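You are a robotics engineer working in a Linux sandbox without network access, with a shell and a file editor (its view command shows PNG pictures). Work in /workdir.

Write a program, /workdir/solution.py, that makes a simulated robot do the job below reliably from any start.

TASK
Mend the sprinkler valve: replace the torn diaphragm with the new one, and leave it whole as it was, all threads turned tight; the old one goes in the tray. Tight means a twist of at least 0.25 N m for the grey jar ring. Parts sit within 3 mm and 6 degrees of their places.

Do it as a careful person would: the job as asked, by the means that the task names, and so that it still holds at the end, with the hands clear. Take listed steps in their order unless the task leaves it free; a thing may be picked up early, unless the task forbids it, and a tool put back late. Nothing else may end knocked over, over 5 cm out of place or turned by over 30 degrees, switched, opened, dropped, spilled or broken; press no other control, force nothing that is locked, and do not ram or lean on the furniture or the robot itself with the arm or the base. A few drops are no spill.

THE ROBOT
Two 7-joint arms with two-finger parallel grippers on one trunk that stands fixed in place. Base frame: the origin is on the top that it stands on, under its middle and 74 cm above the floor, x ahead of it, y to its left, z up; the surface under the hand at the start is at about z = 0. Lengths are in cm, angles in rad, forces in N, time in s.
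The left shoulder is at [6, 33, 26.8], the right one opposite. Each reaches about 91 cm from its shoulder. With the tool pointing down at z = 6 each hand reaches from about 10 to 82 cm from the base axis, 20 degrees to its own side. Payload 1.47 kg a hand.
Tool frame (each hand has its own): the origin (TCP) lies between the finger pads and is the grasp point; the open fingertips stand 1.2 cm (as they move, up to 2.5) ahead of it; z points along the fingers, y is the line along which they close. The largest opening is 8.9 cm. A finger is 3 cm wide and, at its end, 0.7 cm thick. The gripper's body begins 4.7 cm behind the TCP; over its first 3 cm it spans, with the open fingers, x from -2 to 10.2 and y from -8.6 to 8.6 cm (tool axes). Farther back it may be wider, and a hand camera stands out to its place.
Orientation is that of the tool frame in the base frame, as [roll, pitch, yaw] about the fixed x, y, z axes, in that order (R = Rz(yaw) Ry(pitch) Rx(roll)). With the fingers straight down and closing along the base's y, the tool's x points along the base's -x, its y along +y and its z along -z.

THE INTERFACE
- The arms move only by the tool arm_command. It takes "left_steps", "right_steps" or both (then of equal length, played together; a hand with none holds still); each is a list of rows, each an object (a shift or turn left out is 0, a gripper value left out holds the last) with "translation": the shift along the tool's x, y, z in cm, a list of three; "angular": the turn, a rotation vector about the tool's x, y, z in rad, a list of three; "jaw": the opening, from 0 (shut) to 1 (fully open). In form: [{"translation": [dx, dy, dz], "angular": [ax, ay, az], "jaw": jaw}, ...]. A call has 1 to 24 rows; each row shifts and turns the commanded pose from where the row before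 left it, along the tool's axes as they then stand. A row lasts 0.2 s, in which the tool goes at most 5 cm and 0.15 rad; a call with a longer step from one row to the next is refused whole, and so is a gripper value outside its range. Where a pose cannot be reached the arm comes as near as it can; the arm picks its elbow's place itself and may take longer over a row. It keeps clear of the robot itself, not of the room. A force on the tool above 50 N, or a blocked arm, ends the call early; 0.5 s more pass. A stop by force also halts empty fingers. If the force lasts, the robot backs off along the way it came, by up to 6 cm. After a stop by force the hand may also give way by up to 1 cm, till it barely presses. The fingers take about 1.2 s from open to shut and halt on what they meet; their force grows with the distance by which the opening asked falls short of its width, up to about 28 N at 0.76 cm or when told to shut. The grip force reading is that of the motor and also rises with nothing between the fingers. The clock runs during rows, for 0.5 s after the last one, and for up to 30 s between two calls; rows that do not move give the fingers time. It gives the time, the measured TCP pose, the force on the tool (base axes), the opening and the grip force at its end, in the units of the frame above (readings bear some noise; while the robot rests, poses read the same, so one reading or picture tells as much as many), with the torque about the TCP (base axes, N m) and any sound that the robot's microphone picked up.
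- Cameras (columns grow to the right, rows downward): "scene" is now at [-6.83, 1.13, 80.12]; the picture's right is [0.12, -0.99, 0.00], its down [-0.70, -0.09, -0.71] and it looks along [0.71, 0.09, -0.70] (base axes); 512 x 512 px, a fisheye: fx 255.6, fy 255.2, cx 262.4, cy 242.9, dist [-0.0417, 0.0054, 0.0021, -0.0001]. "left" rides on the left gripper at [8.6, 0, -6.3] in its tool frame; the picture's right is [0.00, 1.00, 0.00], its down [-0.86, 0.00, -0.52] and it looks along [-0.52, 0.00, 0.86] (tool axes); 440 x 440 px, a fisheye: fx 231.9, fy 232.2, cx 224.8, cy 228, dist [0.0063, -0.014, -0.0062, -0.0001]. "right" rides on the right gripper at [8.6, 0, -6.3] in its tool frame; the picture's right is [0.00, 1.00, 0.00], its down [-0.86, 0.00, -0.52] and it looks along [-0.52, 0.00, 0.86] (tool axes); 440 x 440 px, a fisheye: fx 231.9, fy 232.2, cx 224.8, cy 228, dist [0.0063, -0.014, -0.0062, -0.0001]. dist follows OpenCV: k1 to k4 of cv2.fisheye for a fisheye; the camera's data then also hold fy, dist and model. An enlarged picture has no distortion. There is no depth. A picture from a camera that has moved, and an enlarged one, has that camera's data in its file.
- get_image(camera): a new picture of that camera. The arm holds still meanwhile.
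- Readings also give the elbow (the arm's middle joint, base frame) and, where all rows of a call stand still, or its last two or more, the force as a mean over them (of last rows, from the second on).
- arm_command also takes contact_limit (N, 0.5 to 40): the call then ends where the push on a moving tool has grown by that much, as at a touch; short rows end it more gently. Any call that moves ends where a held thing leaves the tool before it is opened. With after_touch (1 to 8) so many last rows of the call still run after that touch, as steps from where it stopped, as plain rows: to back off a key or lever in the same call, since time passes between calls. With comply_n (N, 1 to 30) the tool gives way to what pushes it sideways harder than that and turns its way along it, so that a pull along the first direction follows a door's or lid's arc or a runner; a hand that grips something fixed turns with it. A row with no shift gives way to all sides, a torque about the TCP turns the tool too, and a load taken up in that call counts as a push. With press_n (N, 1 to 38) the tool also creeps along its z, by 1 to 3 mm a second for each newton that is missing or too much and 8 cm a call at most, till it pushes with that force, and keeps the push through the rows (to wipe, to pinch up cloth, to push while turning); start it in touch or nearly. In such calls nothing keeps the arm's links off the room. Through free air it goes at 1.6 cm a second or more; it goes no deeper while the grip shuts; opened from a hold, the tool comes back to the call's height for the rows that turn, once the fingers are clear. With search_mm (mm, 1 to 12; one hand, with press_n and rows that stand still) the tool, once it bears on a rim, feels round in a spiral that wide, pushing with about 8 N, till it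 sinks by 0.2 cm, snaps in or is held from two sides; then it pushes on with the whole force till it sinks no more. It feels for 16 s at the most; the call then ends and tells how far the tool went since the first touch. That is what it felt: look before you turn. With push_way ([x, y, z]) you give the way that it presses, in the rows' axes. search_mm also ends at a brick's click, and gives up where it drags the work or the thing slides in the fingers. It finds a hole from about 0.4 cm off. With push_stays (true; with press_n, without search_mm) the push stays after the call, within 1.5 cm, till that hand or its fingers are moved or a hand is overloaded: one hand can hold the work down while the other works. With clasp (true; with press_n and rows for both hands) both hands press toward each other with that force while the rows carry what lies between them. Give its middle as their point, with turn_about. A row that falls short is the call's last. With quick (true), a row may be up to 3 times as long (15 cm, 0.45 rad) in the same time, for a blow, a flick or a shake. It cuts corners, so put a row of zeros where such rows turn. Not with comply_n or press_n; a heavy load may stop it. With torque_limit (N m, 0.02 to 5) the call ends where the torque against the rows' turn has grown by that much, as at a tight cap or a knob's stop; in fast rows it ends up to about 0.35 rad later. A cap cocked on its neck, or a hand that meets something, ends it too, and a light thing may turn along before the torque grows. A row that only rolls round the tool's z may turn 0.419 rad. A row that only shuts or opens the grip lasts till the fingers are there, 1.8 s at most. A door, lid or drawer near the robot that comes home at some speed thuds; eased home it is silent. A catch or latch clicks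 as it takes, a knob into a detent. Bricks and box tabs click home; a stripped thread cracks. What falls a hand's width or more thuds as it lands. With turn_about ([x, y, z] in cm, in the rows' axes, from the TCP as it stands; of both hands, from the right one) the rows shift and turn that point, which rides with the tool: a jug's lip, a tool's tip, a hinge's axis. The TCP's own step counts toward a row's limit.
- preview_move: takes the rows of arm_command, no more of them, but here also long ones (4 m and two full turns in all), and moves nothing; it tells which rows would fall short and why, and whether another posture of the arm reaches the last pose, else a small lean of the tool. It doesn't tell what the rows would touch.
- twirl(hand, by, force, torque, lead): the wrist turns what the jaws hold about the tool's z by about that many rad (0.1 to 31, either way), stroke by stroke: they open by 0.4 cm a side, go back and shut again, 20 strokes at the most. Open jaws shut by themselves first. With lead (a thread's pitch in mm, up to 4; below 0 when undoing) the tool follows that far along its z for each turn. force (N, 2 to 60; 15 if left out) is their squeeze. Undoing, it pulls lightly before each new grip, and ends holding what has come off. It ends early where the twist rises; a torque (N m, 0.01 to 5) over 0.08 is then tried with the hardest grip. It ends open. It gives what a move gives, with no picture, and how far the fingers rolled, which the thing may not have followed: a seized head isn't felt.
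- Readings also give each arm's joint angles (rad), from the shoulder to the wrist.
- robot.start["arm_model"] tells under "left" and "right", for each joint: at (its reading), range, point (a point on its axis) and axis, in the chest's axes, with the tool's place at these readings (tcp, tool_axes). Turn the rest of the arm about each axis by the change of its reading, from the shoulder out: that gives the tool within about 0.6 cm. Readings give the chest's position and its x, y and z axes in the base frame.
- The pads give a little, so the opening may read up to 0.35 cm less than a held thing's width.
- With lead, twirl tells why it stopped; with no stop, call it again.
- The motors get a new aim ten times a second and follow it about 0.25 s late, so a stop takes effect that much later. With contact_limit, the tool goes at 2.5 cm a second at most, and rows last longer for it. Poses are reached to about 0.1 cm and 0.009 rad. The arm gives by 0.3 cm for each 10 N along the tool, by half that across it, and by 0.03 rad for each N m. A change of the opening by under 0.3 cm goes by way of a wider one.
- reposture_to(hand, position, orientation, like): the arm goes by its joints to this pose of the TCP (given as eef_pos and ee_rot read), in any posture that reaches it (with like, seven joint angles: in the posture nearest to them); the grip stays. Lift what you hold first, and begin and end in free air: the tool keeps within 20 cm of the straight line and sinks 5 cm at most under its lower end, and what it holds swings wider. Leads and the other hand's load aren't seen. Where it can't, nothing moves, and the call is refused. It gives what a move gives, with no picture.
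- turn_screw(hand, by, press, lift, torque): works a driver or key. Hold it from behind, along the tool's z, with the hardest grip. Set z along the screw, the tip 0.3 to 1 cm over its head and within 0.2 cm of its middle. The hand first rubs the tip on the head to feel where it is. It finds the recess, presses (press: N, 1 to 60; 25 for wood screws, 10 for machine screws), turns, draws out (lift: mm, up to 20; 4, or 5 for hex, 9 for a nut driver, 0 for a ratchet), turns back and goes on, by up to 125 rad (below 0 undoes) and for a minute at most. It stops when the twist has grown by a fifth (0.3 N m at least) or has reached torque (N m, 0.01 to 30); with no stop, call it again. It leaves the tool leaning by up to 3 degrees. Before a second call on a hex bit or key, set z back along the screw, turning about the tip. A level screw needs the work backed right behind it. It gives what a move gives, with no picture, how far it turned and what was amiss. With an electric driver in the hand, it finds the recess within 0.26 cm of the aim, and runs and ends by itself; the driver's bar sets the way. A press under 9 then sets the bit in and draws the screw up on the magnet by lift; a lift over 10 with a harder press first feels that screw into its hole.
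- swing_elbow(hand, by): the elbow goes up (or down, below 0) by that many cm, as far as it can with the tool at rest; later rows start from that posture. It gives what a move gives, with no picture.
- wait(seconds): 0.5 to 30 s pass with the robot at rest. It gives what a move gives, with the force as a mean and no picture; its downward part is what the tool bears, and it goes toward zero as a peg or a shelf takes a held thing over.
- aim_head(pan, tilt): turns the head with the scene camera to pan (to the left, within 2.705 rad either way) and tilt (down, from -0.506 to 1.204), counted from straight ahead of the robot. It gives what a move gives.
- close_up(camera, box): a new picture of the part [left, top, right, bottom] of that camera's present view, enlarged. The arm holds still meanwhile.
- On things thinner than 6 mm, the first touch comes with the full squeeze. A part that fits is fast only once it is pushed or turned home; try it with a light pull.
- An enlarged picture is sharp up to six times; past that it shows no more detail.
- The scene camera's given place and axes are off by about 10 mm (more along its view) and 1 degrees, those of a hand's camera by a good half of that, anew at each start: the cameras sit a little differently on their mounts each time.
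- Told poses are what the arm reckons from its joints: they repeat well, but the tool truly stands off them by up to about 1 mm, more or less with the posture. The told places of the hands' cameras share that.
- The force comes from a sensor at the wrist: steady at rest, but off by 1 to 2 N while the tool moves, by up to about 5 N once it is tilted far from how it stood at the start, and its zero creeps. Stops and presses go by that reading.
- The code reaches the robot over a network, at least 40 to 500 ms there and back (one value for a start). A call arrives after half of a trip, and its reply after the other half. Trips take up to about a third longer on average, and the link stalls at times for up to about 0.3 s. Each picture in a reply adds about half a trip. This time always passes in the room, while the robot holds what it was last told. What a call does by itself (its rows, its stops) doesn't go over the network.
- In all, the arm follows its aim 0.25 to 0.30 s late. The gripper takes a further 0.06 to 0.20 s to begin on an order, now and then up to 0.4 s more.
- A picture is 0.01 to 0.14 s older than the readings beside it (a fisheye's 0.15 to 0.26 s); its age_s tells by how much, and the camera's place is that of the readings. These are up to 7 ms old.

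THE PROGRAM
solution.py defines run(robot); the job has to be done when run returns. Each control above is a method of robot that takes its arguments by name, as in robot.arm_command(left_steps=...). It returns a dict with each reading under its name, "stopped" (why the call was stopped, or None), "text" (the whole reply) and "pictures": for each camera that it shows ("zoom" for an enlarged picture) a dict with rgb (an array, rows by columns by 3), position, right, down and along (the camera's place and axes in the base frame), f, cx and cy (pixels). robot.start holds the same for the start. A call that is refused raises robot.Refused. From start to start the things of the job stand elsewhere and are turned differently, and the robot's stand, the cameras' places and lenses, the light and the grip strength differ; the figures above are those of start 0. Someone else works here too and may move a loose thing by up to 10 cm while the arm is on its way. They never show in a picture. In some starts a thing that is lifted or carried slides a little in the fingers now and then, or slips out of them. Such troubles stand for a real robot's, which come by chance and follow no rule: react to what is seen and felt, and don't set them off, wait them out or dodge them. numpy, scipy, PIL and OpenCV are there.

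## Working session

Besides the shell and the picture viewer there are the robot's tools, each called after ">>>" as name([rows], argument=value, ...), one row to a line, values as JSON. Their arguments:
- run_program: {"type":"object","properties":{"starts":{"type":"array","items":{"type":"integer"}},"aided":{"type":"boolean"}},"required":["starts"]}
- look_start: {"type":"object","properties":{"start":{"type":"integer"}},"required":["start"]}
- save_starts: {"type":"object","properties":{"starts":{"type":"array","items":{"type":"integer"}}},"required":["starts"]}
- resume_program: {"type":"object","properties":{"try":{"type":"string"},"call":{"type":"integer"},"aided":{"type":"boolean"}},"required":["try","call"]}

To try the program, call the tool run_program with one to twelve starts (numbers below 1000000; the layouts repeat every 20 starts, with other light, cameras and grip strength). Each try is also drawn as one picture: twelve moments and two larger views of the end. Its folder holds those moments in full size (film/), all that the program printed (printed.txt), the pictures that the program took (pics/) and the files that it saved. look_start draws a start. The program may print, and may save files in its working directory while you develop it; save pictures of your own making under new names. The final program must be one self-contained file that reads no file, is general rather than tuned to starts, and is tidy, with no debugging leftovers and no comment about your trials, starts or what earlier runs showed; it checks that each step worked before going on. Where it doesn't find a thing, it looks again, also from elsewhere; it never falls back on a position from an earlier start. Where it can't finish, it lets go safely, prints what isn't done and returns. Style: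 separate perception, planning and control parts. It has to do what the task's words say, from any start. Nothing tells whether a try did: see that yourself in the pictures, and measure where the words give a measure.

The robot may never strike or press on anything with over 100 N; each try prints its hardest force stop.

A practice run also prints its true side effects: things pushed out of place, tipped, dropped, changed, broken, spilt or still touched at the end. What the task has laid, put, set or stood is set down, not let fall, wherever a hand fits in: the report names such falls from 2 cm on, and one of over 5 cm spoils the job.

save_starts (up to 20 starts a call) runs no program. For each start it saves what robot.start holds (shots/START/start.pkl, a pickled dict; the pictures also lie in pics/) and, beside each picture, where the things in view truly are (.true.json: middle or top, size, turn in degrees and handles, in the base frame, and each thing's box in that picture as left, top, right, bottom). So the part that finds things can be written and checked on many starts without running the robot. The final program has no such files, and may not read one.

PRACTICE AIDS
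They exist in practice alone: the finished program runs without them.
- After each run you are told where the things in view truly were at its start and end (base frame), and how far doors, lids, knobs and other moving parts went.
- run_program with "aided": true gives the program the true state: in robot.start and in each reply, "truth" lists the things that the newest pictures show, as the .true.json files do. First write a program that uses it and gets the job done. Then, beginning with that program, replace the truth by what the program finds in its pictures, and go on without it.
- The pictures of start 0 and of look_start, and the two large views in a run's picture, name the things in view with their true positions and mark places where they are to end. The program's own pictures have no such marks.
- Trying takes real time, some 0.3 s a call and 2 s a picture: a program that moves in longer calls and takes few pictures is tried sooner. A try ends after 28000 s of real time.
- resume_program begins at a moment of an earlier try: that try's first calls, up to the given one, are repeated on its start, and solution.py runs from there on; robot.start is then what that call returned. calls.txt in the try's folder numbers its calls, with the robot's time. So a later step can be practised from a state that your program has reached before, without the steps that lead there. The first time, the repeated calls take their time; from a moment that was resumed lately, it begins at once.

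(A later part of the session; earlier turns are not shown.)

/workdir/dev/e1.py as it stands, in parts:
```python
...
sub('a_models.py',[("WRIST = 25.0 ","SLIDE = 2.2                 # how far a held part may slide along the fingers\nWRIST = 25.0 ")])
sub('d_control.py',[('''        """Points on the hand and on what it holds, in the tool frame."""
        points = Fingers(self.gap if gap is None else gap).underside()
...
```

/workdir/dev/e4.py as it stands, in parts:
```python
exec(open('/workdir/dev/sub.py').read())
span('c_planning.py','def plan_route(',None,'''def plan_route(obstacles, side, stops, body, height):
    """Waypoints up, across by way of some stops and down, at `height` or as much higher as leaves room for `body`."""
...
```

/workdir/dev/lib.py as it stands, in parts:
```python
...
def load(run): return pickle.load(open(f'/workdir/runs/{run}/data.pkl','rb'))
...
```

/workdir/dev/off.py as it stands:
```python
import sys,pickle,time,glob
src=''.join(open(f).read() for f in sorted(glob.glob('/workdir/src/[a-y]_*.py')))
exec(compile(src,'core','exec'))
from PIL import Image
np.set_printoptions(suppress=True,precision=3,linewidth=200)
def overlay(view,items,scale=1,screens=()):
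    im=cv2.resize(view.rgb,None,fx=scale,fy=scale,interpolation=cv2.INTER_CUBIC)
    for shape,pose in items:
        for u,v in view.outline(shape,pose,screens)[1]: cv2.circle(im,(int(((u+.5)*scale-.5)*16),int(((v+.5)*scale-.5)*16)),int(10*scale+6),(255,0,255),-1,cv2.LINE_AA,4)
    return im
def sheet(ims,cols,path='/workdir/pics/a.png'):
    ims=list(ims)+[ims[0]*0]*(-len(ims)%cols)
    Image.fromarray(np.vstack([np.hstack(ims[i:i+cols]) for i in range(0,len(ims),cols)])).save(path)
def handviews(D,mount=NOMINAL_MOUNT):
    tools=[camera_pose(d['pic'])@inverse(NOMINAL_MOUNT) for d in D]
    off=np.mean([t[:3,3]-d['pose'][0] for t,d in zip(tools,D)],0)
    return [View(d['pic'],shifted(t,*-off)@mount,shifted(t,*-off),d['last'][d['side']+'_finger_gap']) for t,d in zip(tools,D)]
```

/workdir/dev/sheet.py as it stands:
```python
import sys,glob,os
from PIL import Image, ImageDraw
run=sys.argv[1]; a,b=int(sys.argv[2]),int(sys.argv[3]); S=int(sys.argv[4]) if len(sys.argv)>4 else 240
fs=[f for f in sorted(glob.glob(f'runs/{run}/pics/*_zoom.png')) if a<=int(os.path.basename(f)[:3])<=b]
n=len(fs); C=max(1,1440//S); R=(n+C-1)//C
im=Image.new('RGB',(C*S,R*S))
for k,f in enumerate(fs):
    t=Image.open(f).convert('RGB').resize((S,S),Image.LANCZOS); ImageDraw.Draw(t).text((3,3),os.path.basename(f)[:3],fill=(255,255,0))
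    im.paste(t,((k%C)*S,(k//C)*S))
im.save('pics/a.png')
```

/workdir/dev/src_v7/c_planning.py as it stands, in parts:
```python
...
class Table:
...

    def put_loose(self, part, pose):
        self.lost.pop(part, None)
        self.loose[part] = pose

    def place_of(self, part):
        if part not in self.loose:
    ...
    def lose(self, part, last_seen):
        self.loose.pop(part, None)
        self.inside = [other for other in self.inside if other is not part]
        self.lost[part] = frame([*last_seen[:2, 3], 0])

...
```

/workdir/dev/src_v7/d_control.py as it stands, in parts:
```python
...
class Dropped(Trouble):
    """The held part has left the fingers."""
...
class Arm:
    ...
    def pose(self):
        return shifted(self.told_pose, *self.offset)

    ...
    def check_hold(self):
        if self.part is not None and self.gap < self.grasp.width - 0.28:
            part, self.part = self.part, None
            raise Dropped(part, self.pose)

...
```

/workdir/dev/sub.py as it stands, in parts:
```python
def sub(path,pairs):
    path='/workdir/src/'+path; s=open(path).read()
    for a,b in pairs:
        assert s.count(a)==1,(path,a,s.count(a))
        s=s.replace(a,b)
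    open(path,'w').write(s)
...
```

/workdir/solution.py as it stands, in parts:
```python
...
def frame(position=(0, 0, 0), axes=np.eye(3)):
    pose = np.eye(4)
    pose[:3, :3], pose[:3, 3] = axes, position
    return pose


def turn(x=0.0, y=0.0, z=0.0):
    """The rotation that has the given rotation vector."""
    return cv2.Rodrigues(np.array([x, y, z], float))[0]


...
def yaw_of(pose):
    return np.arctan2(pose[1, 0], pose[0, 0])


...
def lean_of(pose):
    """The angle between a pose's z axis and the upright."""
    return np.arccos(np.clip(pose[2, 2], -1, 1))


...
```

View /workdir/pics/a.png

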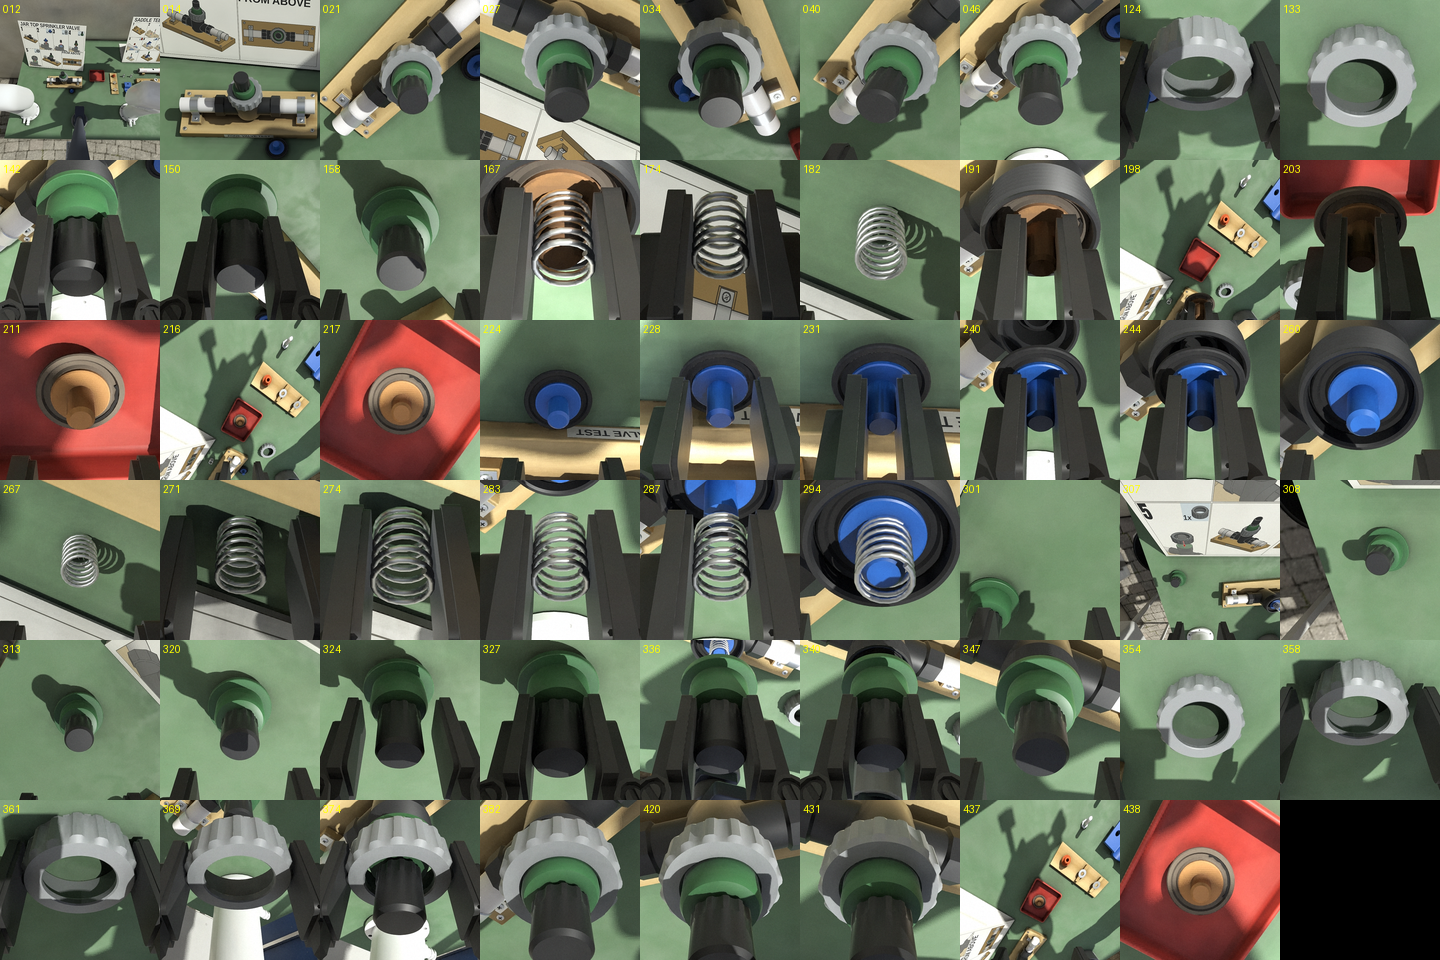

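```bash
cd /workdir && python - <<'EOF'
import glob,pickle,numpy as np,os
shown=False
for f in sorted(glob.glob('runs/0[2-4]*/data.pkl')):
    try: D=pickle.load(open(f,'rb'))
    except Exception as e: continue
    last={}
    for d in D:
        if not isinstance(d,dict): continue
        for t in d.get('truth') or []:
            if not shown: print(t); shown=True
            if not any(k in t['name'] for k in ('bonnet','jar ring','diaphragm','tray')): continue
            c=np.array(t.get('centre',[0,0,0])); yaw=t.get('yaw',t.get('turn'))
            held=d.get('held') and d['part'].split()[-1] in t['name']
            p=last.get(t['name'])
            if p is not None and not held and not p[2] and abs(c[2]-p[0][2])<0.1 and c[2]<3.2 and np.hypot(*(c-p[0])[:2])>1.5:
                print(f.split('/')[1],t['name'],p[0],p[1],'->',c,yaw,'n',p[3],d['n'])
            last[t['name']]=(c,yaw,held,d['n'])
EOF
```

```text
{'name': 'new diaphragm', 'centre': [17.5, 2.5, 1.6], 'size': [4.1, 4.1, 3.2], 'yaw': 87.0, 'tilt': 0, 'foot_top_z': [0.0, 3.2]}
024_start5 tray [19.6 -2.8  1.2] 130.0 -> [17.3 -4.   1.2] 114.0 n 113 133
026_start5 new diaphragm [39.7 10.6  1.6] 137.0 -> [39.9 13.7  1.6] 134.0 n 285 289
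027_start0 torn diaphragm [34.2 -9.9  2. ] -40.0 -> [ 34.2 -13.2   2. ] -39.0 n 244 257
027_start13 grey jar ring [20.4  5.9  1. ] -68.0 -> [17.1 13.8  1. ] -70.0 n 465 469
029_start10 grey jar ring [15.6 12.5  1. ] 119.0 -> [15.7  6.2  1. ] 121.0 n 347 351
029_start11 grey jar ring [33.6 12.6  1. ] 12.0 -> [35.1 10.1  1. ] -18.0 n 350 361
029_start5 green valve bonnet [33.   0.4  2.9] -99.0 -> [31.5  1.9  2.9] -94.0 n 319 327
029_start7 new diaphragm [24.7 15.7  1.6] 148.0 -> [16.2 15.9  1.6] 141.0 n 192 196
030_start13 new diaphragm [24.1 -4.   1.6] -27.0 -> [19.1 -1.9  1.6] -23.0 n 191 195
030_start15 green valve bonnet [ 14.9 -13.    2.9] -123.0 -> [ 6.1 -8.4  2.9] -123.0 n 373 379
031_start18 new diaphragm [11.2 -2.3  1.6] -122.0 -> [11.9 -8.2  1.6] -137.0 n 215 219
032_start16 grey jar ring [33.5 12.9  1. ] 58.0 -> [30.8 11.1  1. ] 54.0 n 425 436
032_start5 grey jar ring [33.6  0.4  1. ] 97.0 -> [30.1 -2.6  1. ] 97.0 n 318 329
033_start48 new diaphragm [14.8  2.9  1.6] -62.0 -> [9.2 2.2 1.6] -54.0 n 183 189
035_start118 new diaphragm [11.2 -2.3  1.6] -122.0 -> [6.9 2.2 1.6] -124.0 n 175 181
049_start322 green valve bonnet [ 49.9 -24.4   2.9] -112.0 -> [40.4 -7.2  2.9] -108.0 n 75 86
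```

```bash
cd /workdir && grep -n -E "put_loose|\.lose\(|\.lost|Dropped|\.place\b" src/[a-e]_*.py && python - <<'EOF'
exec(open('dev/sub.py').read())
sub('c_planning.py', [
("""    def put_loose(self, part, pose):
        self.lost.pop(part, None)
        self.loose[part] = pose
""", """    def put_loose(self, part, pose):
        \"\"\"Notes where a lost part has been found; one that still stands is taken to face as it did.\"\"\"
        last_seen = self.lost.pop(part)
        self.loose[part] = frame(pose[:3, 3], last_seen[:3, :3]) if lean_of(pose) < 1e-3 else pose
"""),
("self.lost[part] = frame([*last_seen[:2, 3], 0])", "self.lost[part] = frame([*last_seen[:2, 3], 0], turn(z=yaw_of(last_seen)))"),
])
sub('d_control.py', [("raise Dropped(part, self.pose)", "raise Dropped(part, self.pose @ self.grip)")])
EOF
cp -r src dev/src_v8; sh dev/build.sh final; awk 'length>120' solution.py | wc -l; diff dev/final_v7.py solution.py; cp solution.py dev/final_v8.py; md5sum solution.py
```

```text
src/b_perception.py:285:        view.camera = self.place(self.values, view)[0]
src/b_perception.py:298:                camera, valve = self.place(values, seen)
src/b_perception.py:307:        self.values = fit_edges(self.shape, self.views, self.place, self.SPREAD, self.values, (4, 3, 2, 1.5))
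src/b_perception.py:309:            view.camera = self.place(self.values, view)[0]
src/c_planning.py:55:        self.lost = {}      # the last known places of parts that have to be looked for
src/c_planning.py:76:        self.lost.pop(part, None)
src/c_planning.py:81:    def put_loose(self, part, pose):
src/c_planning.py:82:        self.lost.pop(part, None)
src/c_planning.py:93:        self.lost[part] = frame([*last_seen[:2, 3], 0])
src/d_control.py:12:class Dropped(Trouble):
src/d_control.py:17:        self.part, self.place = part, place
src/d_control.py:105:            raise Dropped(part, self.pose)
src/e_job.py:124:            table.lose(NEW, table.board)
src/e_job.py:206:        table, last, seat = self.table, self.table.lost[part], self.seat_of(part)
src/e_job.py:216:                    table.put_loose(part, pose)
src/e_job.py:224:            self.table.lose(part, self.table.place_of(part))
src/e_job.py:275:            self.table.lose(part, self.arm.valve)
src/e_job.py:358:        table.lose(part, table.place_of(part))
src/e_job.py:540:        steps += [Step(f'find the {part.name}', partial(self.search, part), part is not TORN) for part in table.lost]
src/e_job.py:576:                if isinstance(trouble, Dropped):
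src/e_job.py:577:                    self.table.lose(trouble.part, trouble.place)
1915 solution.py
0
786,787c786,788
<         self.lost.pop(part, None)
<         self.loose[part] = pose
---
>         """Notes where a lost part has been found; one that still stands is taken to face as it did."""
>         last_seen = self.lost.pop(part)
>         self.loose[part] = frame(pose[:3, 3], last_seen[:3, :3]) if lean_of(pose) < 1e-3 else pose
797c798
<         self.lost[part] = frame([*last_seen[:2, 3], 0])
---
>         self.lost[part] = frame([*last_seen[:2, 3], 0], turn(z=yaw_of(last_seen)))
1195c1196
<             raise Dropped(part, self.pose)
---
>             raise Dropped(part, self.pose @ self.grip)
f0a14632a95ed4139fee971ce4d25ae3  solution.py
```

>>> run_program(starts=[404,405,406,407,408,409,410,411,412,413,414,415])

```text
start 404: the program ran to its end; ended at 539 s after 356 calls; force stops 0; side effects: none; picture: runs/051_start404/film.png
truly, at the start (base frame, cm): new diaphragm middle [34.6, 6.6, 1.6], turned 142.0 degrees; green valve bonnet middle [27.5, 11.0, 11.1], turned -90.0 degrees; grey jar ring middle [27.5, 11.0, 8.7], turned -90.0 degrees; scrap tray top [13.6, -7.9, 0.4], turned 86.0 degrees; valve leaflet middle [52.4, 19.3, 13.3], turned -81.0 degrees; orange grommet middle [33.0, -25.0, 1.9], turned -90.0 degrees; saddle washer middle [27.5, -25.0, 1.7], turned -90.0 degrees; washer board middle [27.5, -25.0, 0.8], turned -90.0 degrees; saddle washer middle [22.0, -25.0, 1.7], turned -90.0 degrees; saddle bolt middle [33.5, -32.5, 1.5], turned -90.0 degrees; tray middle [13.6, -7.9, 1.2], turned 86.0 degrees
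truly, at the end (base frame, cm): new diaphragm middle [27.5, 11.0, 8.7], turned 97.0 degrees; green valve bonnet middle [27.5, 11.0, 11.1], turned -90.0 degrees; grey jar ring middle [27.5, 11.0, 8.7], turned -83.0 degrees; torn diaphragm middle [13.7, -7.9, 2.0], turned -138.0 degrees; scrap tray top [13.6, -7.9, 0.4], turned 86.0 degrees; saddle leaflet middle [55.9, -54.0, 13.3], turned -90.0 degrees; drilled pipe middle [37.6, -54.0, 2.5], turned -90.0 degrees; pipe rest middle [37.5, -54.0, 1.1], turned -90.0 degrees; saddle bolt middle [33.5, -38.0, 1.5], turned -90.0 degrees; saddle bolt middle [33.5, -32.5, 1.5], turned -90.0 degrees
The valve is mended and the torn diaphragm is in the tray.

start 405: the program ran to its end; ended at 616 s after 377 calls; force stops 0; side effects: none; picture: runs/051_start405/film.png
truly, at the start (base frame, cm): new diaphragm middle [39.7, 10.6, 1.6], turned 137.0 degrees; green valve bonnet middle [32.5, 21.0, 11.1], turned -90.0 degrees; grey jar ring middle [32.5, 21.0, 8.7], turned -90.0 degrees; scrap tray top [19.6, -2.8, 0.4], turned 130.0 degrees; valve leaflet middle [55.8, 17.5, 13.3], turned -96.0 degrees; tray middle [19.6, -2.8, 1.2], turned 130.0 degrees; saddle washer middle [32.5, -15.0, 1.7], turned -90.0 degrees; orange grommet middle [38.0, -15.0, 1.9], turned -90.0 degrees; saddle washer middle [27.0, -15.0, 1.7], turned -90.0 degrees
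truly, at the end (base frame, cm): new diaphragm middle [32.6, 21.0, 8.7], turned 160.0 degrees; green valve bonnet middle [32.5, 21.0, 11.1], turned -88.0 degrees; grey jar ring middle [32.5, 21.0, 8.7], turned -82.0 degrees; torn diaphragm middle [19.6, -2.6, 2.0], turned 154.0 degrees; scrap tray top [19.6, -2.8, 0.4], turned 130.0 degrees; saddle leaflet middle [60.9, -44.0, 13.3], turned -90.0 degrees; drilled pipe middle [42.6, -44.0, 2.5], turned -90.0 degrees; pipe rest middle [42.5, -44.0, 1.1], turned -90.0 degrees; saddle outlet middle [27.5, -63.0, 2.2], turned -90.0 degrees
The valve is mended and the torn diaphragm is in the tray.

start 406: the program ran to its end; ended at 779 s after 550 calls; force stops 0; side effects: none; picture: runs/051_start406/film.png
truly, at the start (base frame, cm): new diaphragm middle [32.7, -3.4, 1.6], turned -143.0 degrees; green valve bonnet middle [32.5, 16.0, 11.1], turned -90.0 degrees; grey jar ring middle [32.5, 16.0, 8.7], turned -90.0 degrees; scrap tray top [21.8, -9.5, 0.4], turned 99.0 degrees; valve leaflet middle [59.0, 14.1, 13.3], turned -85.0 degrees; orange grommet middle [38.0, -20.0, 1.9], turned -90.0 degrees; saddle washer middle [32.5, -20.0, 1.7], turned -90.0 degrees; washer board middle [32.5, -20.0, 0.8], turned -90.0 degrees; saddle washer middle [27.0, -20.0, 1.7], turned -90.0 degrees
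truly, at the end (base frame, cm): new diaphragm middle [32.5, 16.0, 8.7], turned -122.0 degrees; green valve bonnet middle [32.5, 16.0, 11.1], turned -103.0 degrees; grey jar ring middle [32.5, 16.0, 8.7], turned 94.0 degrees; torn diaphragm middle [21.9, -9.6, 2.0], turned -55.0 degrees; scrap tray top [21.8, -9.5, 0.4], turned 99.0 degrees; drilled pipe middle [42.6, -49.0, 2.5], turned -90.0 degrees; saddle leaflet middle [60.9, -49.0, 13.3], turned -90.0 degrees; pipe rest middle [42.5, -49.0, 1.1], turned -90.0 degrees; saddle outlet middle [27.5, -68.0, 2.2], turned -90.0 degrees; saddle bolt middle [38.5, -33.0, 1.5], turned -90.0 degrees
take out the spring: the bonnet slipped out of the fingers
put in the bonnet: the bonnet slipped out of the fingers
put in the bonnet: the bonnet slipped out of the fingers
The valve is mended and the torn diaphragm is in the tray.

start 407: the program ran to its end; ended at 572 s after 357 calls; force stops 0; side effects: none; picture: runs/051_start407/film.png
truly, at the start (base frame, cm): new diaphragm middle [24.7, 15.7, 1.6], turned 148.0 degrees; green valve bonnet middle [32.5, 21.0, 11.1], turned -90.0 degrees; grey jar ring middle [32.5, 21.0, 8.7], turned -90.0 degrees; scrap tray top [35.9, -2.9, 0.4], turned 161.0 degrees; tray middle [35.9, -2.9, 1.2], turned 161.0 degrees; orange grommet middle [38.0, -15.0, 1.9], turned -90.0 degrees; saddle washer middle [32.5, -15.0, 1.7], turned -90.0 degrees; washer board middle [32.5, -15.0, 0.8], turned -90.0 degrees; saddle washer middle [27.0, -15.0, 1.7], turned -90.0 degrees; valve leaflet middle [57.3, 25.7, 13.3], turned -95.0 degrees; saddle bolt middle [38.5, -22.5, 1.5], turned -90.0 degrees
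truly, at the end (base frame, cm): new diaphragm middle [32.5, 21.0, 8.7], turned 139.0 degrees; green valve bonnet middle [32.4, 21.0, 11.1], turned -90.0 degrees; grey jar ring middle [32.5, 21.0, 8.7], turned -82.0 degrees; torn diaphragm middle [35.9, -2.9, 2.0], turned -173.0 degrees; scrap tray top [35.9, -2.9, 0.4], turned 161.0 degrees; drilled pipe middle [42.6, -44.0, 2.5], turned -90.0 degrees; saddle leaflet middle [60.9, -44.0, 13.3], turned -90.0 degrees; pipe rest middle [42.5, -44.0, 1.1], turned -90.0 degrees; saddle outlet middle [27.5, -63.0, 2.2], turned -90.0 degrees; valve leaflet middle [57.3, 25.7, 13.3], turned -95.0 degrees
The valve is mended and the torn diaphragm is in the tray.

start 408: the program ran to its end; ended at 767 s after 526 calls; force stops 0; side effects: none; picture: runs/051_start408/film.png
truly, at the start (base frame, cm): new diaphragm middle [14.8, 2.9, 1.6], turned -62.0 degrees; green valve bonnet middle [22.5, 16.0, 11.1], turned -90.0 degrees; grey jar ring middle [22.5, 16.0, 8.7], turned -90.0 degrees; scrap tray top [12.8, -9.2, 0.4], turned 160.0 degrees; valve leaflet middle [41.6, 25.3, 13.3], turned -76.0 degrees
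truly, at the end (base frame, cm): new diaphragm middle [22.5, 16.0, 8.7], turned -53.0 degrees; green valve bonnet middle [22.5, 16.0, 11.1], turned -91.0 degrees; grey jar ring middle [22.5, 16.0, 8.7], turned -73.0 degrees; torn diaphragm middle [12.8, -9.2, 2.0], turned -154.0 degrees; scrap tray top [12.8, -9.2, 0.4], turned 160.0 degrees; saddle leaflet middle [50.9, -49.0, 13.3], turned -90.0 degrees; valve leaflet middle [41.6, 25.3, 13.3], turned -76.0 degrees; drilled pipe middle [32.6, -49.0, 2.5], turned -90.0 degrees; pipe rest middle [32.5, -49.0, 1.1], turned -90.0 degrees
put in the spring: the spring did not go in
The valve is mended and the torn diaphragm is in the tray.

start 409: the program ran to its end; ended at 574 s after 373 calls; force stops 0; side effects: none; picture: runs/051_start409/film.png
truly, at the start (base frame, cm): new diaphragm middle [38.8, -7.4, 1.6], turned -168.0 degrees; green valve bonnet middle [32.5, 6.0, 11.1], turned -90.0 degrees; grey jar ring middle [32.5, 6.0, 8.7], turned -90.0 degrees; scrap tray top [21.3, -16.3, 0.4], turned 78.0 degrees; valve leaflet middle [59.1, 0.0, 13.3], turned -94.0 degrees; orange grommet middle [38.0, -30.0, 1.9], turned -90.0 degrees; saddle washer middle [32.5, -30.0, 1.7], turned -90.0 degrees; tray middle [21.3, -16.3, 1.2], turned 78.0 degrees; washer board middle [32.5, -30.0, 0.8], turned -90.0 degrees; saddle washer middle [27.0, -30.0, 1.7], turned -90.0 degrees; saddle bolt middle [38.5, -37.5, 1.5], turned -90.0 degrees; lower saddle half middle [27.5, -39.5, 1.0], turned -90.0 degrees; saddle bolt middle [38.5, -43.0, 1.5], turned -90.0 degrees
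truly, at the end (base frame, cm): new diaphragm middle [32.5, 6.0, 8.7], turned -176.0 degrees; green valve bonnet middle [32.6, 6.0, 11.1], turned -90.0 degrees; grey jar ring middle [32.5, 6.0, 8.7], turned -76.0 degrees; torn diaphragm middle [21.4, -16.5, 2.0], turned -60.0 degrees; scrap tray top [21.3, -16.3, 0.4], turned 78.0 degrees; drilled pipe middle [42.6, -59.0, 2.5], turned -90.0 degrees; saddle leaflet middle [60.9, -59.0, 13.3], turned -90.0 degrees; pipe rest middle [42.5, -59.0, 1.1], turned -90.0 degrees; saddle bolt middle [38.5, -43.0, 1.5], turned -90.0 degrees; saddle bolt middle [38.5, -37.5, 1.5], turned -90.0 degrees; lower saddle half middle [27.5, -39.5, 1.0], turned -90.0 degrees; orange grommet middle [38.0, -30.0, 1.9], turned -90.0 degrees; saddle washer middle [32.5, -30.0, 1.7], turned -90.0 degrees; washer board middle [32.5, -30.0, 0.8], turned -90.0 degrees; saddle washer middle [27.0, -30.0, 1.7], turned -90.0 degrees; saddle outlet middle [27.5, -78.0, 2.2], turned -90.0 degrees
The valve is mended and the torn diaphragm is in the tray.

start 410: the program ran to its end; ended at 662 s after 378 calls; force stops 0; side effects: none; picture: runs/051_start410/film.png
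truly, at the start (base frame, cm): new diaphragm middle [9.3, -12.5, 1.6], turned 19.0 degrees; green valve bonnet middle [27.5, 11.0, 11.1], turned -90.0 degrees; grey jar ring middle [27.5, 11.0, 8.7], turned -90.0 degrees; scrap tray top [33.0, -12.5, 0.4], turned -90.0 degrees; valve leaflet middle [48.6, 17.5, 13.3], turned -80.0 degrees; tray middle [33.0, -12.5, 1.2], turned -90.0 degrees; orange grommet middle [33.0, -25.0, 1.9], turned -90.0 degrees; saddle washer middle [27.5, -25.0, 1.7], turned -90.0 degrees; washer board middle [27.5, -25.0, 0.8], turned -90.0 degrees
truly, at the end (base frame, cm): new diaphragm middle [27.5, 11.0, 8.7], turned 31.0 degrees; green valve bonnet middle [27.5, 11.0, 11.1], turned -91.0 degrees; grey jar ring middle [27.5, 11.0, 8.7], turned 94.0 degrees; torn diaphragm middle [33.1, -12.4, 2.0], turned -46.0 degrees; scrap tray top [33.0, -12.5, 0.4], turned -90.0 degrees; saddle leaflet middle [55.9, -54.0, 13.3], turned -90.0 degrees; drilled pipe middle [37.6, -54.0, 2.5], turned -90.0 degrees; pipe rest middle [37.5, -54.0, 1.1], turned -90.0 degrees; saddle bolt middle [33.5, -38.0, 1.5], turned -90.0 degrees; saddle bolt middle [33.5, -32.5, 1.5], turned -90.0 degrees
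The valve is mended and the torn diaphragm is in the tray.

start 411: the program ran to its end; ended at 537 s after 379 calls; force stops 0; side effects: none; picture: runs/051_start411/film.png
truly, at the start (base frame, cm): new diaphragm middle [10.0, 1.4, 1.6], turned 136.0 degrees; green valve bonnet middle [22.5, 6.0, 11.1], turned -90.0 degrees; grey jar ring middle [22.5, 6.0, 8.7], turned -90.0 degrees; scrap tray top [17.6, -17.8, 0.4], turned 20.0 degrees; valve leaflet middle [49.9, -2.3, 13.3], turned -90.0 degrees; orange grommet middle [28.0, -30.0, 1.9], turned -90.0 degrees; saddle washer middle [22.5, -30.0, 1.7], turned -90.0 degrees
truly, at the end (base frame, cm): new diaphragm middle [22.5, 6.0, 8.7], turned 73.0 degrees; green valve bonnet middle [22.5, 5.9, 11.1], turned -91.0 degrees; grey jar ring middle [22.5, 6.0, 8.7], turned -80.0 degrees; torn diaphragm middle [17.8, -18.0, 2.0], turned -108.0 degrees; scrap tray top [17.6, -17.8, 0.4], turned 20.0 degrees; saddle leaflet middle [50.9, -59.0, 13.3], turned -90.0 degrees; drilled pipe middle [32.6, -59.0, 2.5], turned -90.0 degrees; pipe rest middle [32.5, -59.0, 1.1], turned -90.0 degrees; saddle bolt middle [28.5, -43.0, 1.5], turned -90.0 degrees
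The valve is mended and the torn diaphragm is in the tray.

start 412: the program ran to its end; ended at 560 s after 389 calls; force stops 0; side effects: none; picture: runs/051_start412/film.png
truly, at the start (base frame, cm): new diaphragm middle [23.7, -4.3, 1.6], turned -105.0 degrees; green valve bonnet middle [32.5, 16.0, 11.1], turned -90.0 degrees; grey jar ring middle [32.5, 16.0, 8.7], turned -90.0 degrees; scrap tray top [36.7, -4.0, 0.4], turned -144.0 degrees; valve leaflet middle [58.7, 2.1, 13.3], turned -91.0 degrees; tray middle [36.7, -4.0, 1.2], turned -144.0 degrees; orange grommet middle [38.0, -20.0, 1.9], turned -90.0 degrees; saddle washer middle [32.5, -20.0, 1.7], turned -90.0 degrees; washer board middle [32.5, -20.0, 0.8], turned -90.0 degrees; saddle washer middle [27.0, -20.0, 1.7], turned -90.0 degrees; saddle bolt middle [38.5, -27.5, 1.5], turned -90.0 degrees; lower saddle half middle [27.5, -29.5, 1.0], turned -90.0 degrees
truly, at the end (base frame, cm): new diaphragm middle [32.6, 16.0, 8.7], turned -73.0 degrees; green valve bonnet middle [32.5, 16.0, 11.1], turned -91.0 degrees; grey jar ring middle [32.5, 16.0, 8.7], turned -134.0 degrees; torn diaphragm middle [37.0, -3.9, 2.0], turned -108.0 degrees; scrap tray top [36.7, -4.0, 0.4], turned -144.0 degrees; drilled pipe middle [42.6, -49.0, 2.5], turned -90.0 degrees; saddle leaflet middle [60.9, -49.0, 13.3], turned -90.0 degrees; pipe rest middle [42.5, -49.0, 1.1], turned -90.0 degrees; saddle outlet middle [27.5, -68.0, 2.2], turned -90.0 degrees; saddle bolt middle [38.5, -33.0, 1.5], turned -90.0 degrees
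The valve is mended and the torn diaphragm is in the tray.

start 413: the program ran to its end; ended at 1557 s after 878 calls; force stops 0; side effects: none; picture: runs/051_start413/film.png
truly, at the start (base frame, cm): new diaphragm middle [24.1, -4.0, 1.6], turned -27.0 degrees; green valve bonnet middle [32.5, 6.0, 11.1], turned -90.0 degrees; grey jar ring middle [32.5, 6.0, 8.7], turned -90.0 degrees; scrap tray top [38.0, -17.5, 0.4], turned -90.0 degrees; tray middle [38.0, -17.5, 1.2], turned -90.0 degrees; valve leaflet middle [59.0, -2.0, 13.3], turned -81.0 degrees; orange grommet middle [38.0, -30.0, 1.9], turned -90.0 degrees; saddle washer middle [32.5, -30.0, 1.7], turned -90.0 degrees; saddle washer middle [27.0, -30.0, 1.7], turned -90.0 degrees; washer board middle [32.5, -30.0, 0.8], turned -90.0 degrees; saddle bolt middle [38.5, -37.5, 1.5], turned -90.0 degrees
truly, at the end (base frame, cm): new diaphragm middle [32.5, 5.9, 8.7], turned -36.0 degrees; green valve bonnet middle [42.6, 0.8, 2.9], turned -100.0 degrees; grey jar ring middle [20.3, 6.3, 1.0], turned -139.0 degrees; torn diaphragm middle [38.0, -17.6, 2.0], turned -44.0 degrees; scrap tray top [38.0, -17.5, 0.4], turned -90.0 degrees; drilled pipe middle [42.6, -59.0, 2.5], turned -90.0 degrees; saddle leaflet middle [60.9, -59.0, 13.3], turned -90.0 degrees; pipe rest middle [42.5, -59.0, 1.1], turned -90.0 degrees; saddle bolt middle [38.5, -43.0, 1.5], turned -90.0 degrees; saddle bolt middle [38.5, -37.5, 1.5], turned -90.0 degrees; lower saddle half middle [27.5, -39.5, 1.0], turned -90.0 degrees; orange grommet middle [38.0, -30.0, 1.9], turned -90.0 degrees; saddle washer middle [32.5, -30.0, 1.7], turned -90.0 degrees; washer board middle [32.5, -30.0, 0.8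], turned -90.0 degrees; saddle washer middle [27.0, -30.0, 1.7], turned -90.0 degrees; saddle outlet middle [27.5, -78.0, 2.2], turned -90.0 degrees
put in the spring: the spring slipped out of the fingers
find the spring: the spring was not found
find the spring: the spring was not found
find the spring: the spring was not found
find the spring: the spring was not found
find the spring: the spring was not found
find the spring: the spring was not found
Not done: find the spring; put in the spring; put in the bonnet; put in the jar ring; tighten the ring; check the tray

start 414: the program ran to its end; ended at 568 s after 358 calls; force stops 0; side effects: none; picture: runs/051_start414/film.png
truly, at the start (base frame, cm): new diaphragm middle [20.6, 5.8, 1.6], turned 32.0 degrees; green valve bonnet middle [27.5, 11.0, 11.1], turned -90.0 degrees; grey jar ring middle [27.5, 11.0, 8.7], turned -90.0 degrees; scrap tray top [33.0, -12.5, 0.4], turned -90.0 degrees; valve leaflet middle [48.8, 18.0, 13.3], turned -95.0 degrees; tray middle [33.0, -12.5, 1.2], turned -90.0 degrees; orange grommet middle [33.0, -25.0, 1.9], turned -90.0 degrees; saddle washer middle [27.5, -25.0, 1.7], turned -90.0 degrees; washer board middle [27.5, -25.0, 0.8], turned -90.0 degrees; saddle washer middle [22.0, -25.0, 1.7], turned -90.0 degrees; saddle bolt middle [33.5, -32.5, 1.5], turned -90.0 degrees; saddle bolt middle [33.5, -38.0, 1.5], turned -90.0 degrees; lower saddle half middle [22.5, -34.5, 1.0], turned -90.0 degrees
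truly, at the end (base frame, cm): new diaphragm middle [27.5, 11.0, 8.7], turned 168.0 degrees; green valve bonnet middle [27.5, 11.0, 11.1], turned -90.0 degrees; grey jar ring middle [27.5, 11.0, 8.7], turned -80.0 degrees; torn diaphragm middle [33.1, -12.7, 2.0], turned -46.0 degrees; scrap tray top [33.0, -12.5, 0.4], turned -90.0 degrees; saddle leaflet middle [55.9, -54.0, 13.3], turned -90.0 degrees; drilled pipe middle [37.6, -54.0, 2.5], turned -90.0 degrees; pipe rest middle [37.5, -54.0, 1.1], turned -90.0 degrees; saddle bolt middle [33.5, -38.0, 1.5], turned -90.0 degrees; saddle bolt middle [33.5, -32.5, 1.5], turned -90.0 degrees; saddle outlet middle [22.5, -73.0, 2.2], turned -90.0 degrees; lower saddle half middle [22.5, -34.5, 1.0], turned -90.0 degrees
The valve is mended and the torn diaphragm is in the tray.

start 415: the program ran to its end; ended at 624 s after 369 calls; force stops 0; side effects: none; picture: runs/051_start415/film.png
truly, at the start (base frame, cm): new diaphragm middle [12.7, -0.7, 1.6], turned 118.0 degrees; green valve bonnet middle [27.5, 11.0, 11.1], turned -90.0 degrees; grey jar ring middle [27.5, 11.0, 8.7], turned -90.0 degrees; scrap tray top [27.3, -7.6, 0.4], turned -164.0 degrees; valve leaflet middle [46.4, 17.6, 13.3], turned -87.0 degrees; tray middle [27.3, -7.6, 1.2], turned -164.0 degrees; orange grommet middle [33.0, -25.0, 1.9], turned -90.0 degrees; saddle washer middle [27.5, -25.0, 1.7], turned -90.0 degrees; washer board middle [27.5, -25.0, 0.8], turned -90.0 degrees; saddle washer middle [22.0, -25.0, 1.7], turned -90.0 degrees; saddle bolt middle [33.5, -32.5, 1.5], turned -90.0 degrees
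truly, at the end (base frame, cm): new diaphragm middle [27.5, 11.0, 8.7], turned 108.0 degrees; green valve bonnet middle [27.5, 11.1, 11.1], turned -90.0 degrees; grey jar ring middle [27.5, 11.0, 8.7], turned -80.0 degrees; torn diaphragm middle [27.6, -7.5, 2.0], turned -120.0 degrees; scrap tray top [27.3, -7.6, 0.4], turned -164.0 degrees; saddle leaflet middle [55.9, -54.0, 13.3], turned -90.0 degrees; drilled pipe middle [37.6, -54.0, 2.5], turned -90.0 degrees; pipe rest middle [37.5, -54.0, 1.1], turned -90.0 degrees; saddle bolt middle [33.5, -38.0, 1.5], turned -90.0 degrees; saddle bolt middle [33.5, -32.5, 1.5], turned -90.0 degrees; saddle outlet middle [22.5, -73.0, 2.2], turned -90.0 degrees; lower saddle half middle [22.5, -34.5, 1.0], turned -90.0 degrees
The valve is mended and the torn diaphragm is in the tray.
```

```bash
cd /workdir; ls runs/051_start413/pics | grep zoom.png | tr '\n' ' ' | sed 's/_zoom.png//g'; python dev/sheet.py 051_start413 255 400 240
```

```text
011 013 020 026 034 041 047 112 120 130 138 146 155 163 171 179 186 192 199 205 206 212 217 220 229 233 249 256 260 269 275 276 282 288 292 296 306 307 313 314 319 320 326 327 328 333 334 335 336 337 338 340 345 353 363 364 365 366 367 368 373 374 380 385 386 393 394 396 404 405 411 412 413 419 420 425 426 427 433 434 435 436 437 438 443 452 461 462 463 464 465 466 472 473 478 483 484 491 492 493 502 503 512 518 524 529 534 540 541 542 543 549 550 551 552 553 558 559 564 565 572 573 574 575 576 577 583 589 590 595 596 597 599 604 609 614 615 616 623 624 634 635 636 637 642 643 644 645 646 651 652 653 654 655 656 657 658 665 671 672 677 678 679 680 685 690 696 697 698 704 705 715 716 717 718 723 724 730 731 732 733 738 739 744 745 746 747 748 749 757 767 768 773 774 775 776 777 782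 783 788 793 801 802 803 811 812 818 819 824 825 830 831 836 837 842 843 849 850 851 856 857 858 859 860 861 862 867 875 884 885 890 891 893 894 895 896 901 906 913 914 915 923 924 
```

View /workdir/pics/a.png

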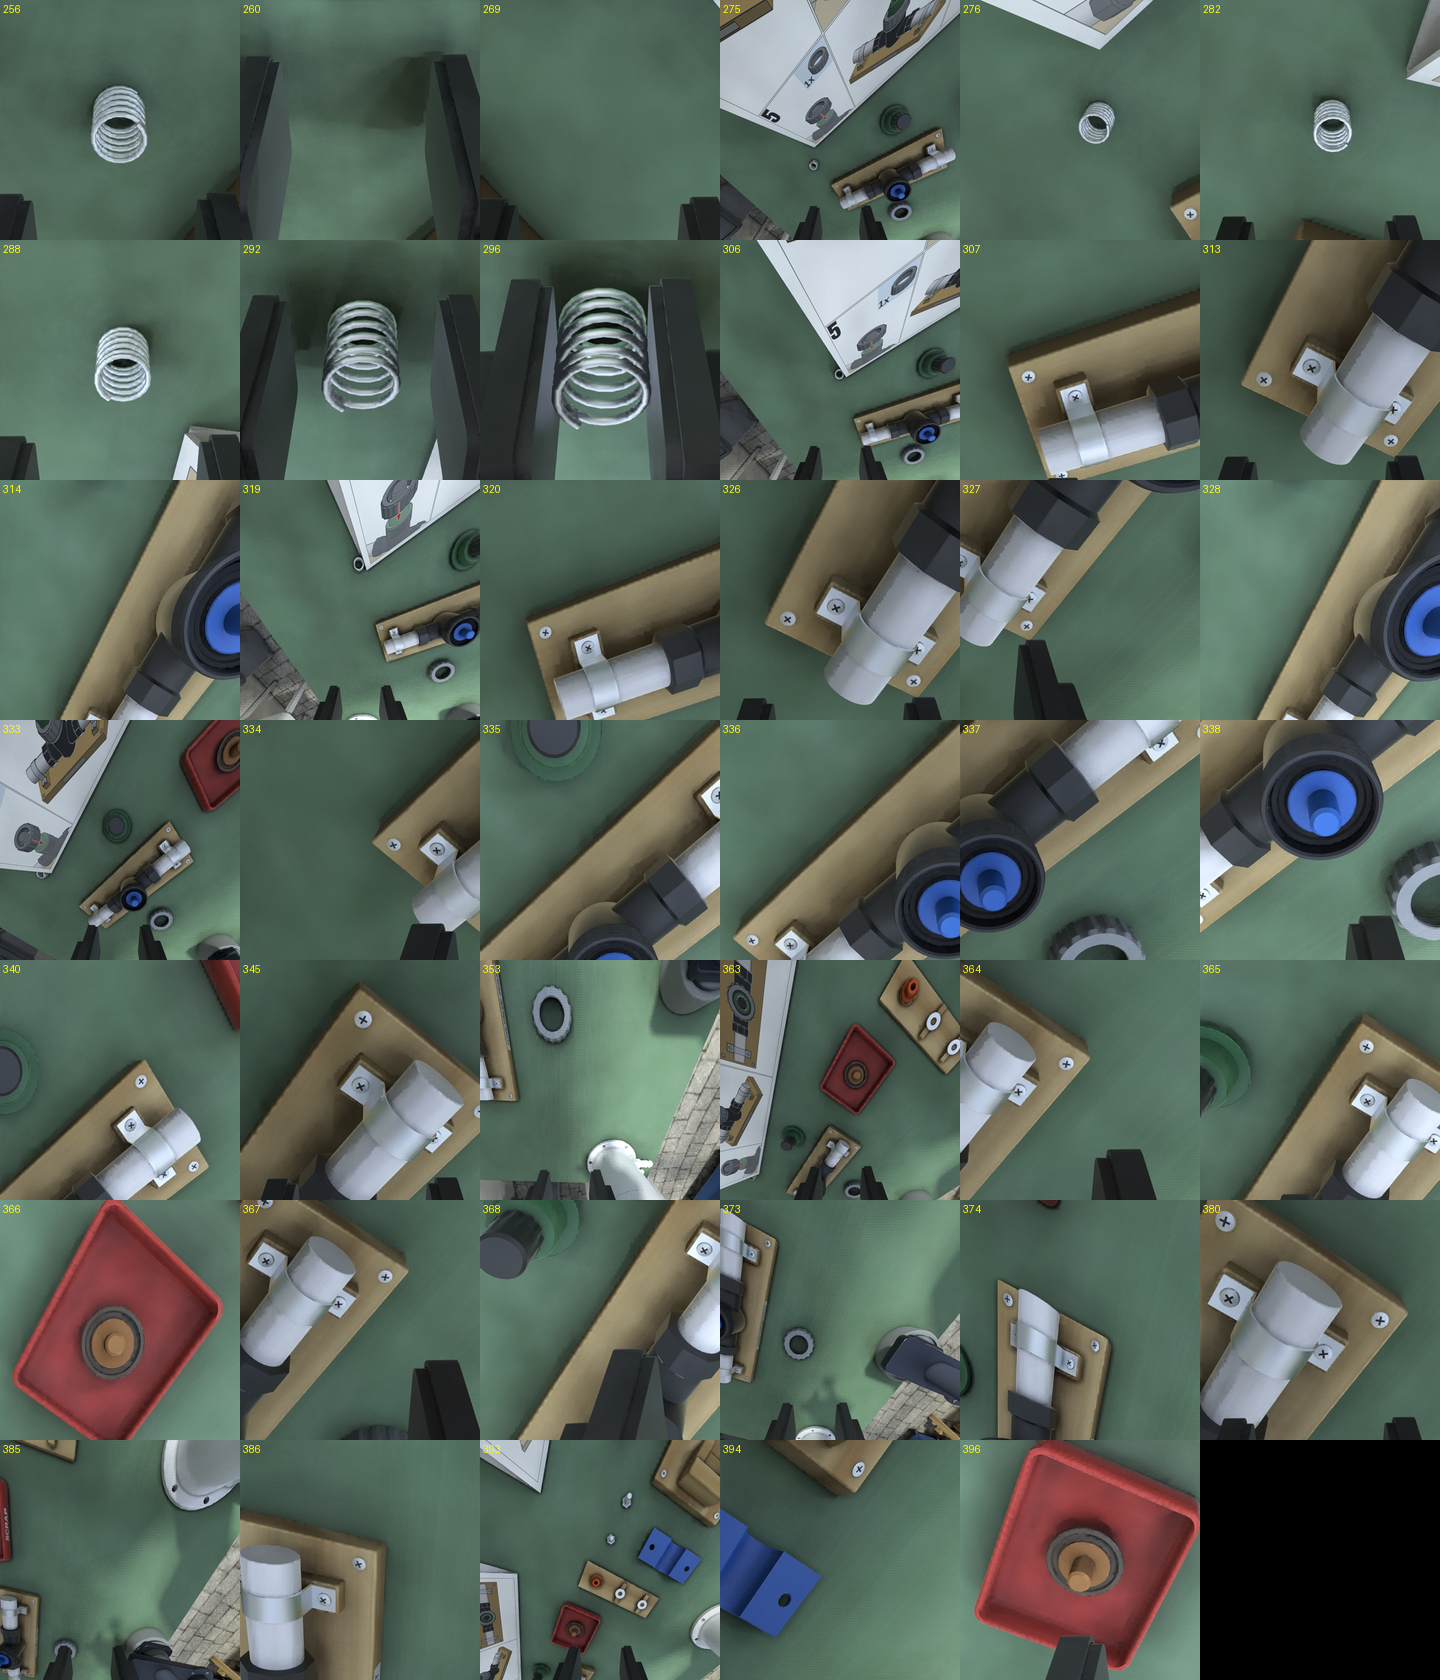

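```bash
cd /workdir && sed -n 255,300p runs/051_start413/calls.txt | tr '\n' ';'; echo; python - <<'EOF'
import json,numpy as np
from PIL import Image
im=Image.new('RGB',(1536,1024))
for k,n in enumerate((275,306,319,333,11,288)):
    t=Image.open(f'runs/051_start413/pics/{n:03d}_zoom.png').convert('RGB'); print(t.size)
    im.paste(t.resize((512,512),Image.LANCZOS),(k%3*512,k//3*512))
    print(n, open(f'runs/051_start413/pics/{n:03d}_zoom.json').read().replace('\n','').replace(' ',''))
im.save('pics/a.png')
EOF
cat dev/lib.py dev/wides.py
```

```text
255 449.0 s close_up;256 451.1 s arm_command;257 452.5 s arm_command;258 453.0 s preview_move;259 455.9 s arm_command;260 457.5 s arm_command;261 458.0 s preview_move;262 460.1 s arm_command;263 464.5 s arm_command;264 466.2 s wait;265 466.7 s close_up;266 467.4 s close_up;267 470.3 s preview_move;268 472.5 s arm_command;269 474.1 s arm_command;270 475.8 s wait;271 476.2 s close_up;272 479.1 s close_up;273 481.6 s preview_move;274 483.2 s arm_command;275 485.5 s arm_command;276 487.3 s wait;277 487.7 s close_up;278 488.5 s close_up;279 491.1 s preview_move;280 493.3 s arm_command;281 494.8 s arm_command;282 496.6 s wait;283 497.0 s close_up;284 500.3 s close_up;285 502.9 s close_up;286 505.5 s preview_move;287 507.1 s arm_command;288 509.4 s arm_command;289 511.2 s wait;290 511.6 s close_up;291 512.4 s close_up;292 515.2 s close_up;293 518.0 s close_up;294 520.5 s close_up;295 523.0 s close_up;296 524.8 s close_up;297 527.5 s preview_move;298 529.0 s arm_command;299 531.4 s arm_command;300 533.1 s wait;
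(440, 440)
275 {"position":[49.74,8.79,30.2],"right":[-0.4862,-0.8738,0.0042],"down":[-0.7437,0.4164,0.523],"along":[-0.4588,0.2511,-0.8524],"f":242.8,"cx":223.1,"cy":357.8,"age_s":0.228}
(440, 440)
306 {"position":[51.38,16.38,30.2],"right":[-0.3428,-0.9394,-0.0017],"down":[-0.8025,0.2919,0.5205],"along":[-0.4884,0.1798,-0.8539],"f":242.8,"cx":223.1,"cy":357.8,"age_s":0.227}
(440, 440)
319 {"position":[44.21,19.23,30.22],"right":[-0.3433,-0.9393,0.0039],"down":[-0.8033,0.2957,0.517],"along":[-0.4867,0.1744,-0.856],"f":242.8,"cx":223.1,"cy":357.1,"age_s":0.223}
(440, 440)
333 {"position":[42.56,0.37,30.39],"right":[-0.6685,-0.7437,-0.0001],"down":[-0.6381,0.5735,0.5137],"along":[-0.3819,0.3435,-0.858],"f":248.3,"cx":220.5,"cy":355.4,"age_s":0.209}
(512, 512)
11 {"position":[-9.77,-0.01,76.87],"right":[-0.0017,-1.0,0.0],"down":[-0.9286,0.0016,-0.3711],"along":[0.3711,-0.0006,-0.9286],"f":360.0,"cx":258.1,"cy":297.2,"age_s":0.236}
(440, 440)
288 {"position":[40.22,27.63,15.5],"right":[0.9466,0.3224,-0.0003],"down":[0.2768,-0.8123,0.5134],"along":[0.1653,-0.486,-0.8582],"f":964.9,"cx":225.5,"cy":281.9,"age_s":0.218}
exec(open('/workdir/dev/off.py').read())
from multiprocessing import Pool
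def load(run): return pickle.load(open(f'/workdir/runs/{run}/data.pkl','rb'))
def view_of(d): return View(dict(rgb=d['rgb'],f=d['f'],cx=d['c'][0],cy=d['c'][1]),d['camera'],d['tool'],d['gap'])
PARTS={p.name:p for p in (RING,BONNET,SPRING,TORN,NEW)}
def scr(d): return [(Stack([(BODY_SHAPE,0)]+[(PARTS[n].shape,PARTS[n].seat) for n in d['inside'] if n!=d['part']]),d['valve'])]
def truth(d):
    t=[t for t in d['truth'] or [] if d['part'].split()[0] in t['name'] and d['part'].split()[-1] in t['name']]
    return t[0] if t else None
def runs_of(args): return [r.split('/')[-1] for a in args for r in sorted(glob.glob(f'/workdir/runs/{a}*'))]
exec(open('/workdir/dev/lib.py').read())
import json,os,re
VALVE={0:(27.5,11),1:(32.5,11),2:(27.5,16),3:(27.5,16),4:(27.5,11),5:(32.5,21),6:(32.5,16),7:(32.5,21),8:(22.5,16),9:(32.5,6),10:(27.5,11),11:(22.5,6),12:(32.5,16),13:(32.5,6),14:(27.5,11),15:(27.5,11),16:(22.5,6),17:(32.5,6),18:(27.5,11),19:(27.5,16)}
def pic(f):
    j=json.load(open(f[:-4]+'.json')); j['rgb']=np.array(Image.open(f).convert('RGB')); return j
def pview(f):
    p=pic(f); return View(p,camera_pose(p))
def head_wides():
    out=[]
    for r in sorted(glob.glob('/workdir/runs/0[2-9]*')):
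        s=int(r.split('start')[-1])
        for f in sorted(glob.glob(r+'/pics/*_zoom.json'))[:6]:
            j=json.load(open(f))
            if j['position'][2]>60 and j['f']<450: out.append((r.split('/')[-1],s,f[:-5]+'.png'))
    return out
def hand_wides():
    out=[]
    for r in sorted(glob.glob('/workdir/runs/0[2-9]*')):
        s=int(r.split('start')[-1])
        for f in sorted(glob.glob(r+'/pics/*_zoom.json')):
            j=json.load(open(f))
            if 27<j['position'][2]<45 and j['f']<330: out.append((r.split('/')[-1],s,f[:-5]+'.png'))
    return out
def centre_spot(v):
    c=v.camera[:3,3]; a=v.camera[:3,:3]@np.r_[(np.array(v.rgb.shape[1::-1])/2-v.centre)/v.f,1]
    return frame(c-a*c[2]/a[2])
def chroma(v,P):
    px=v.project(P).astype(np.float32)
    rgb=cv2.remap(cv2.GaussianBlur(v.rgb,(0,0),0.8),px,None,cv2.INTER_LINEAR)
    r,g,b=np.moveaxis(np.log(rgb.astype(np.float32)+6),-1,0)
    return g-r,g-b,g,v.shows(px)
```

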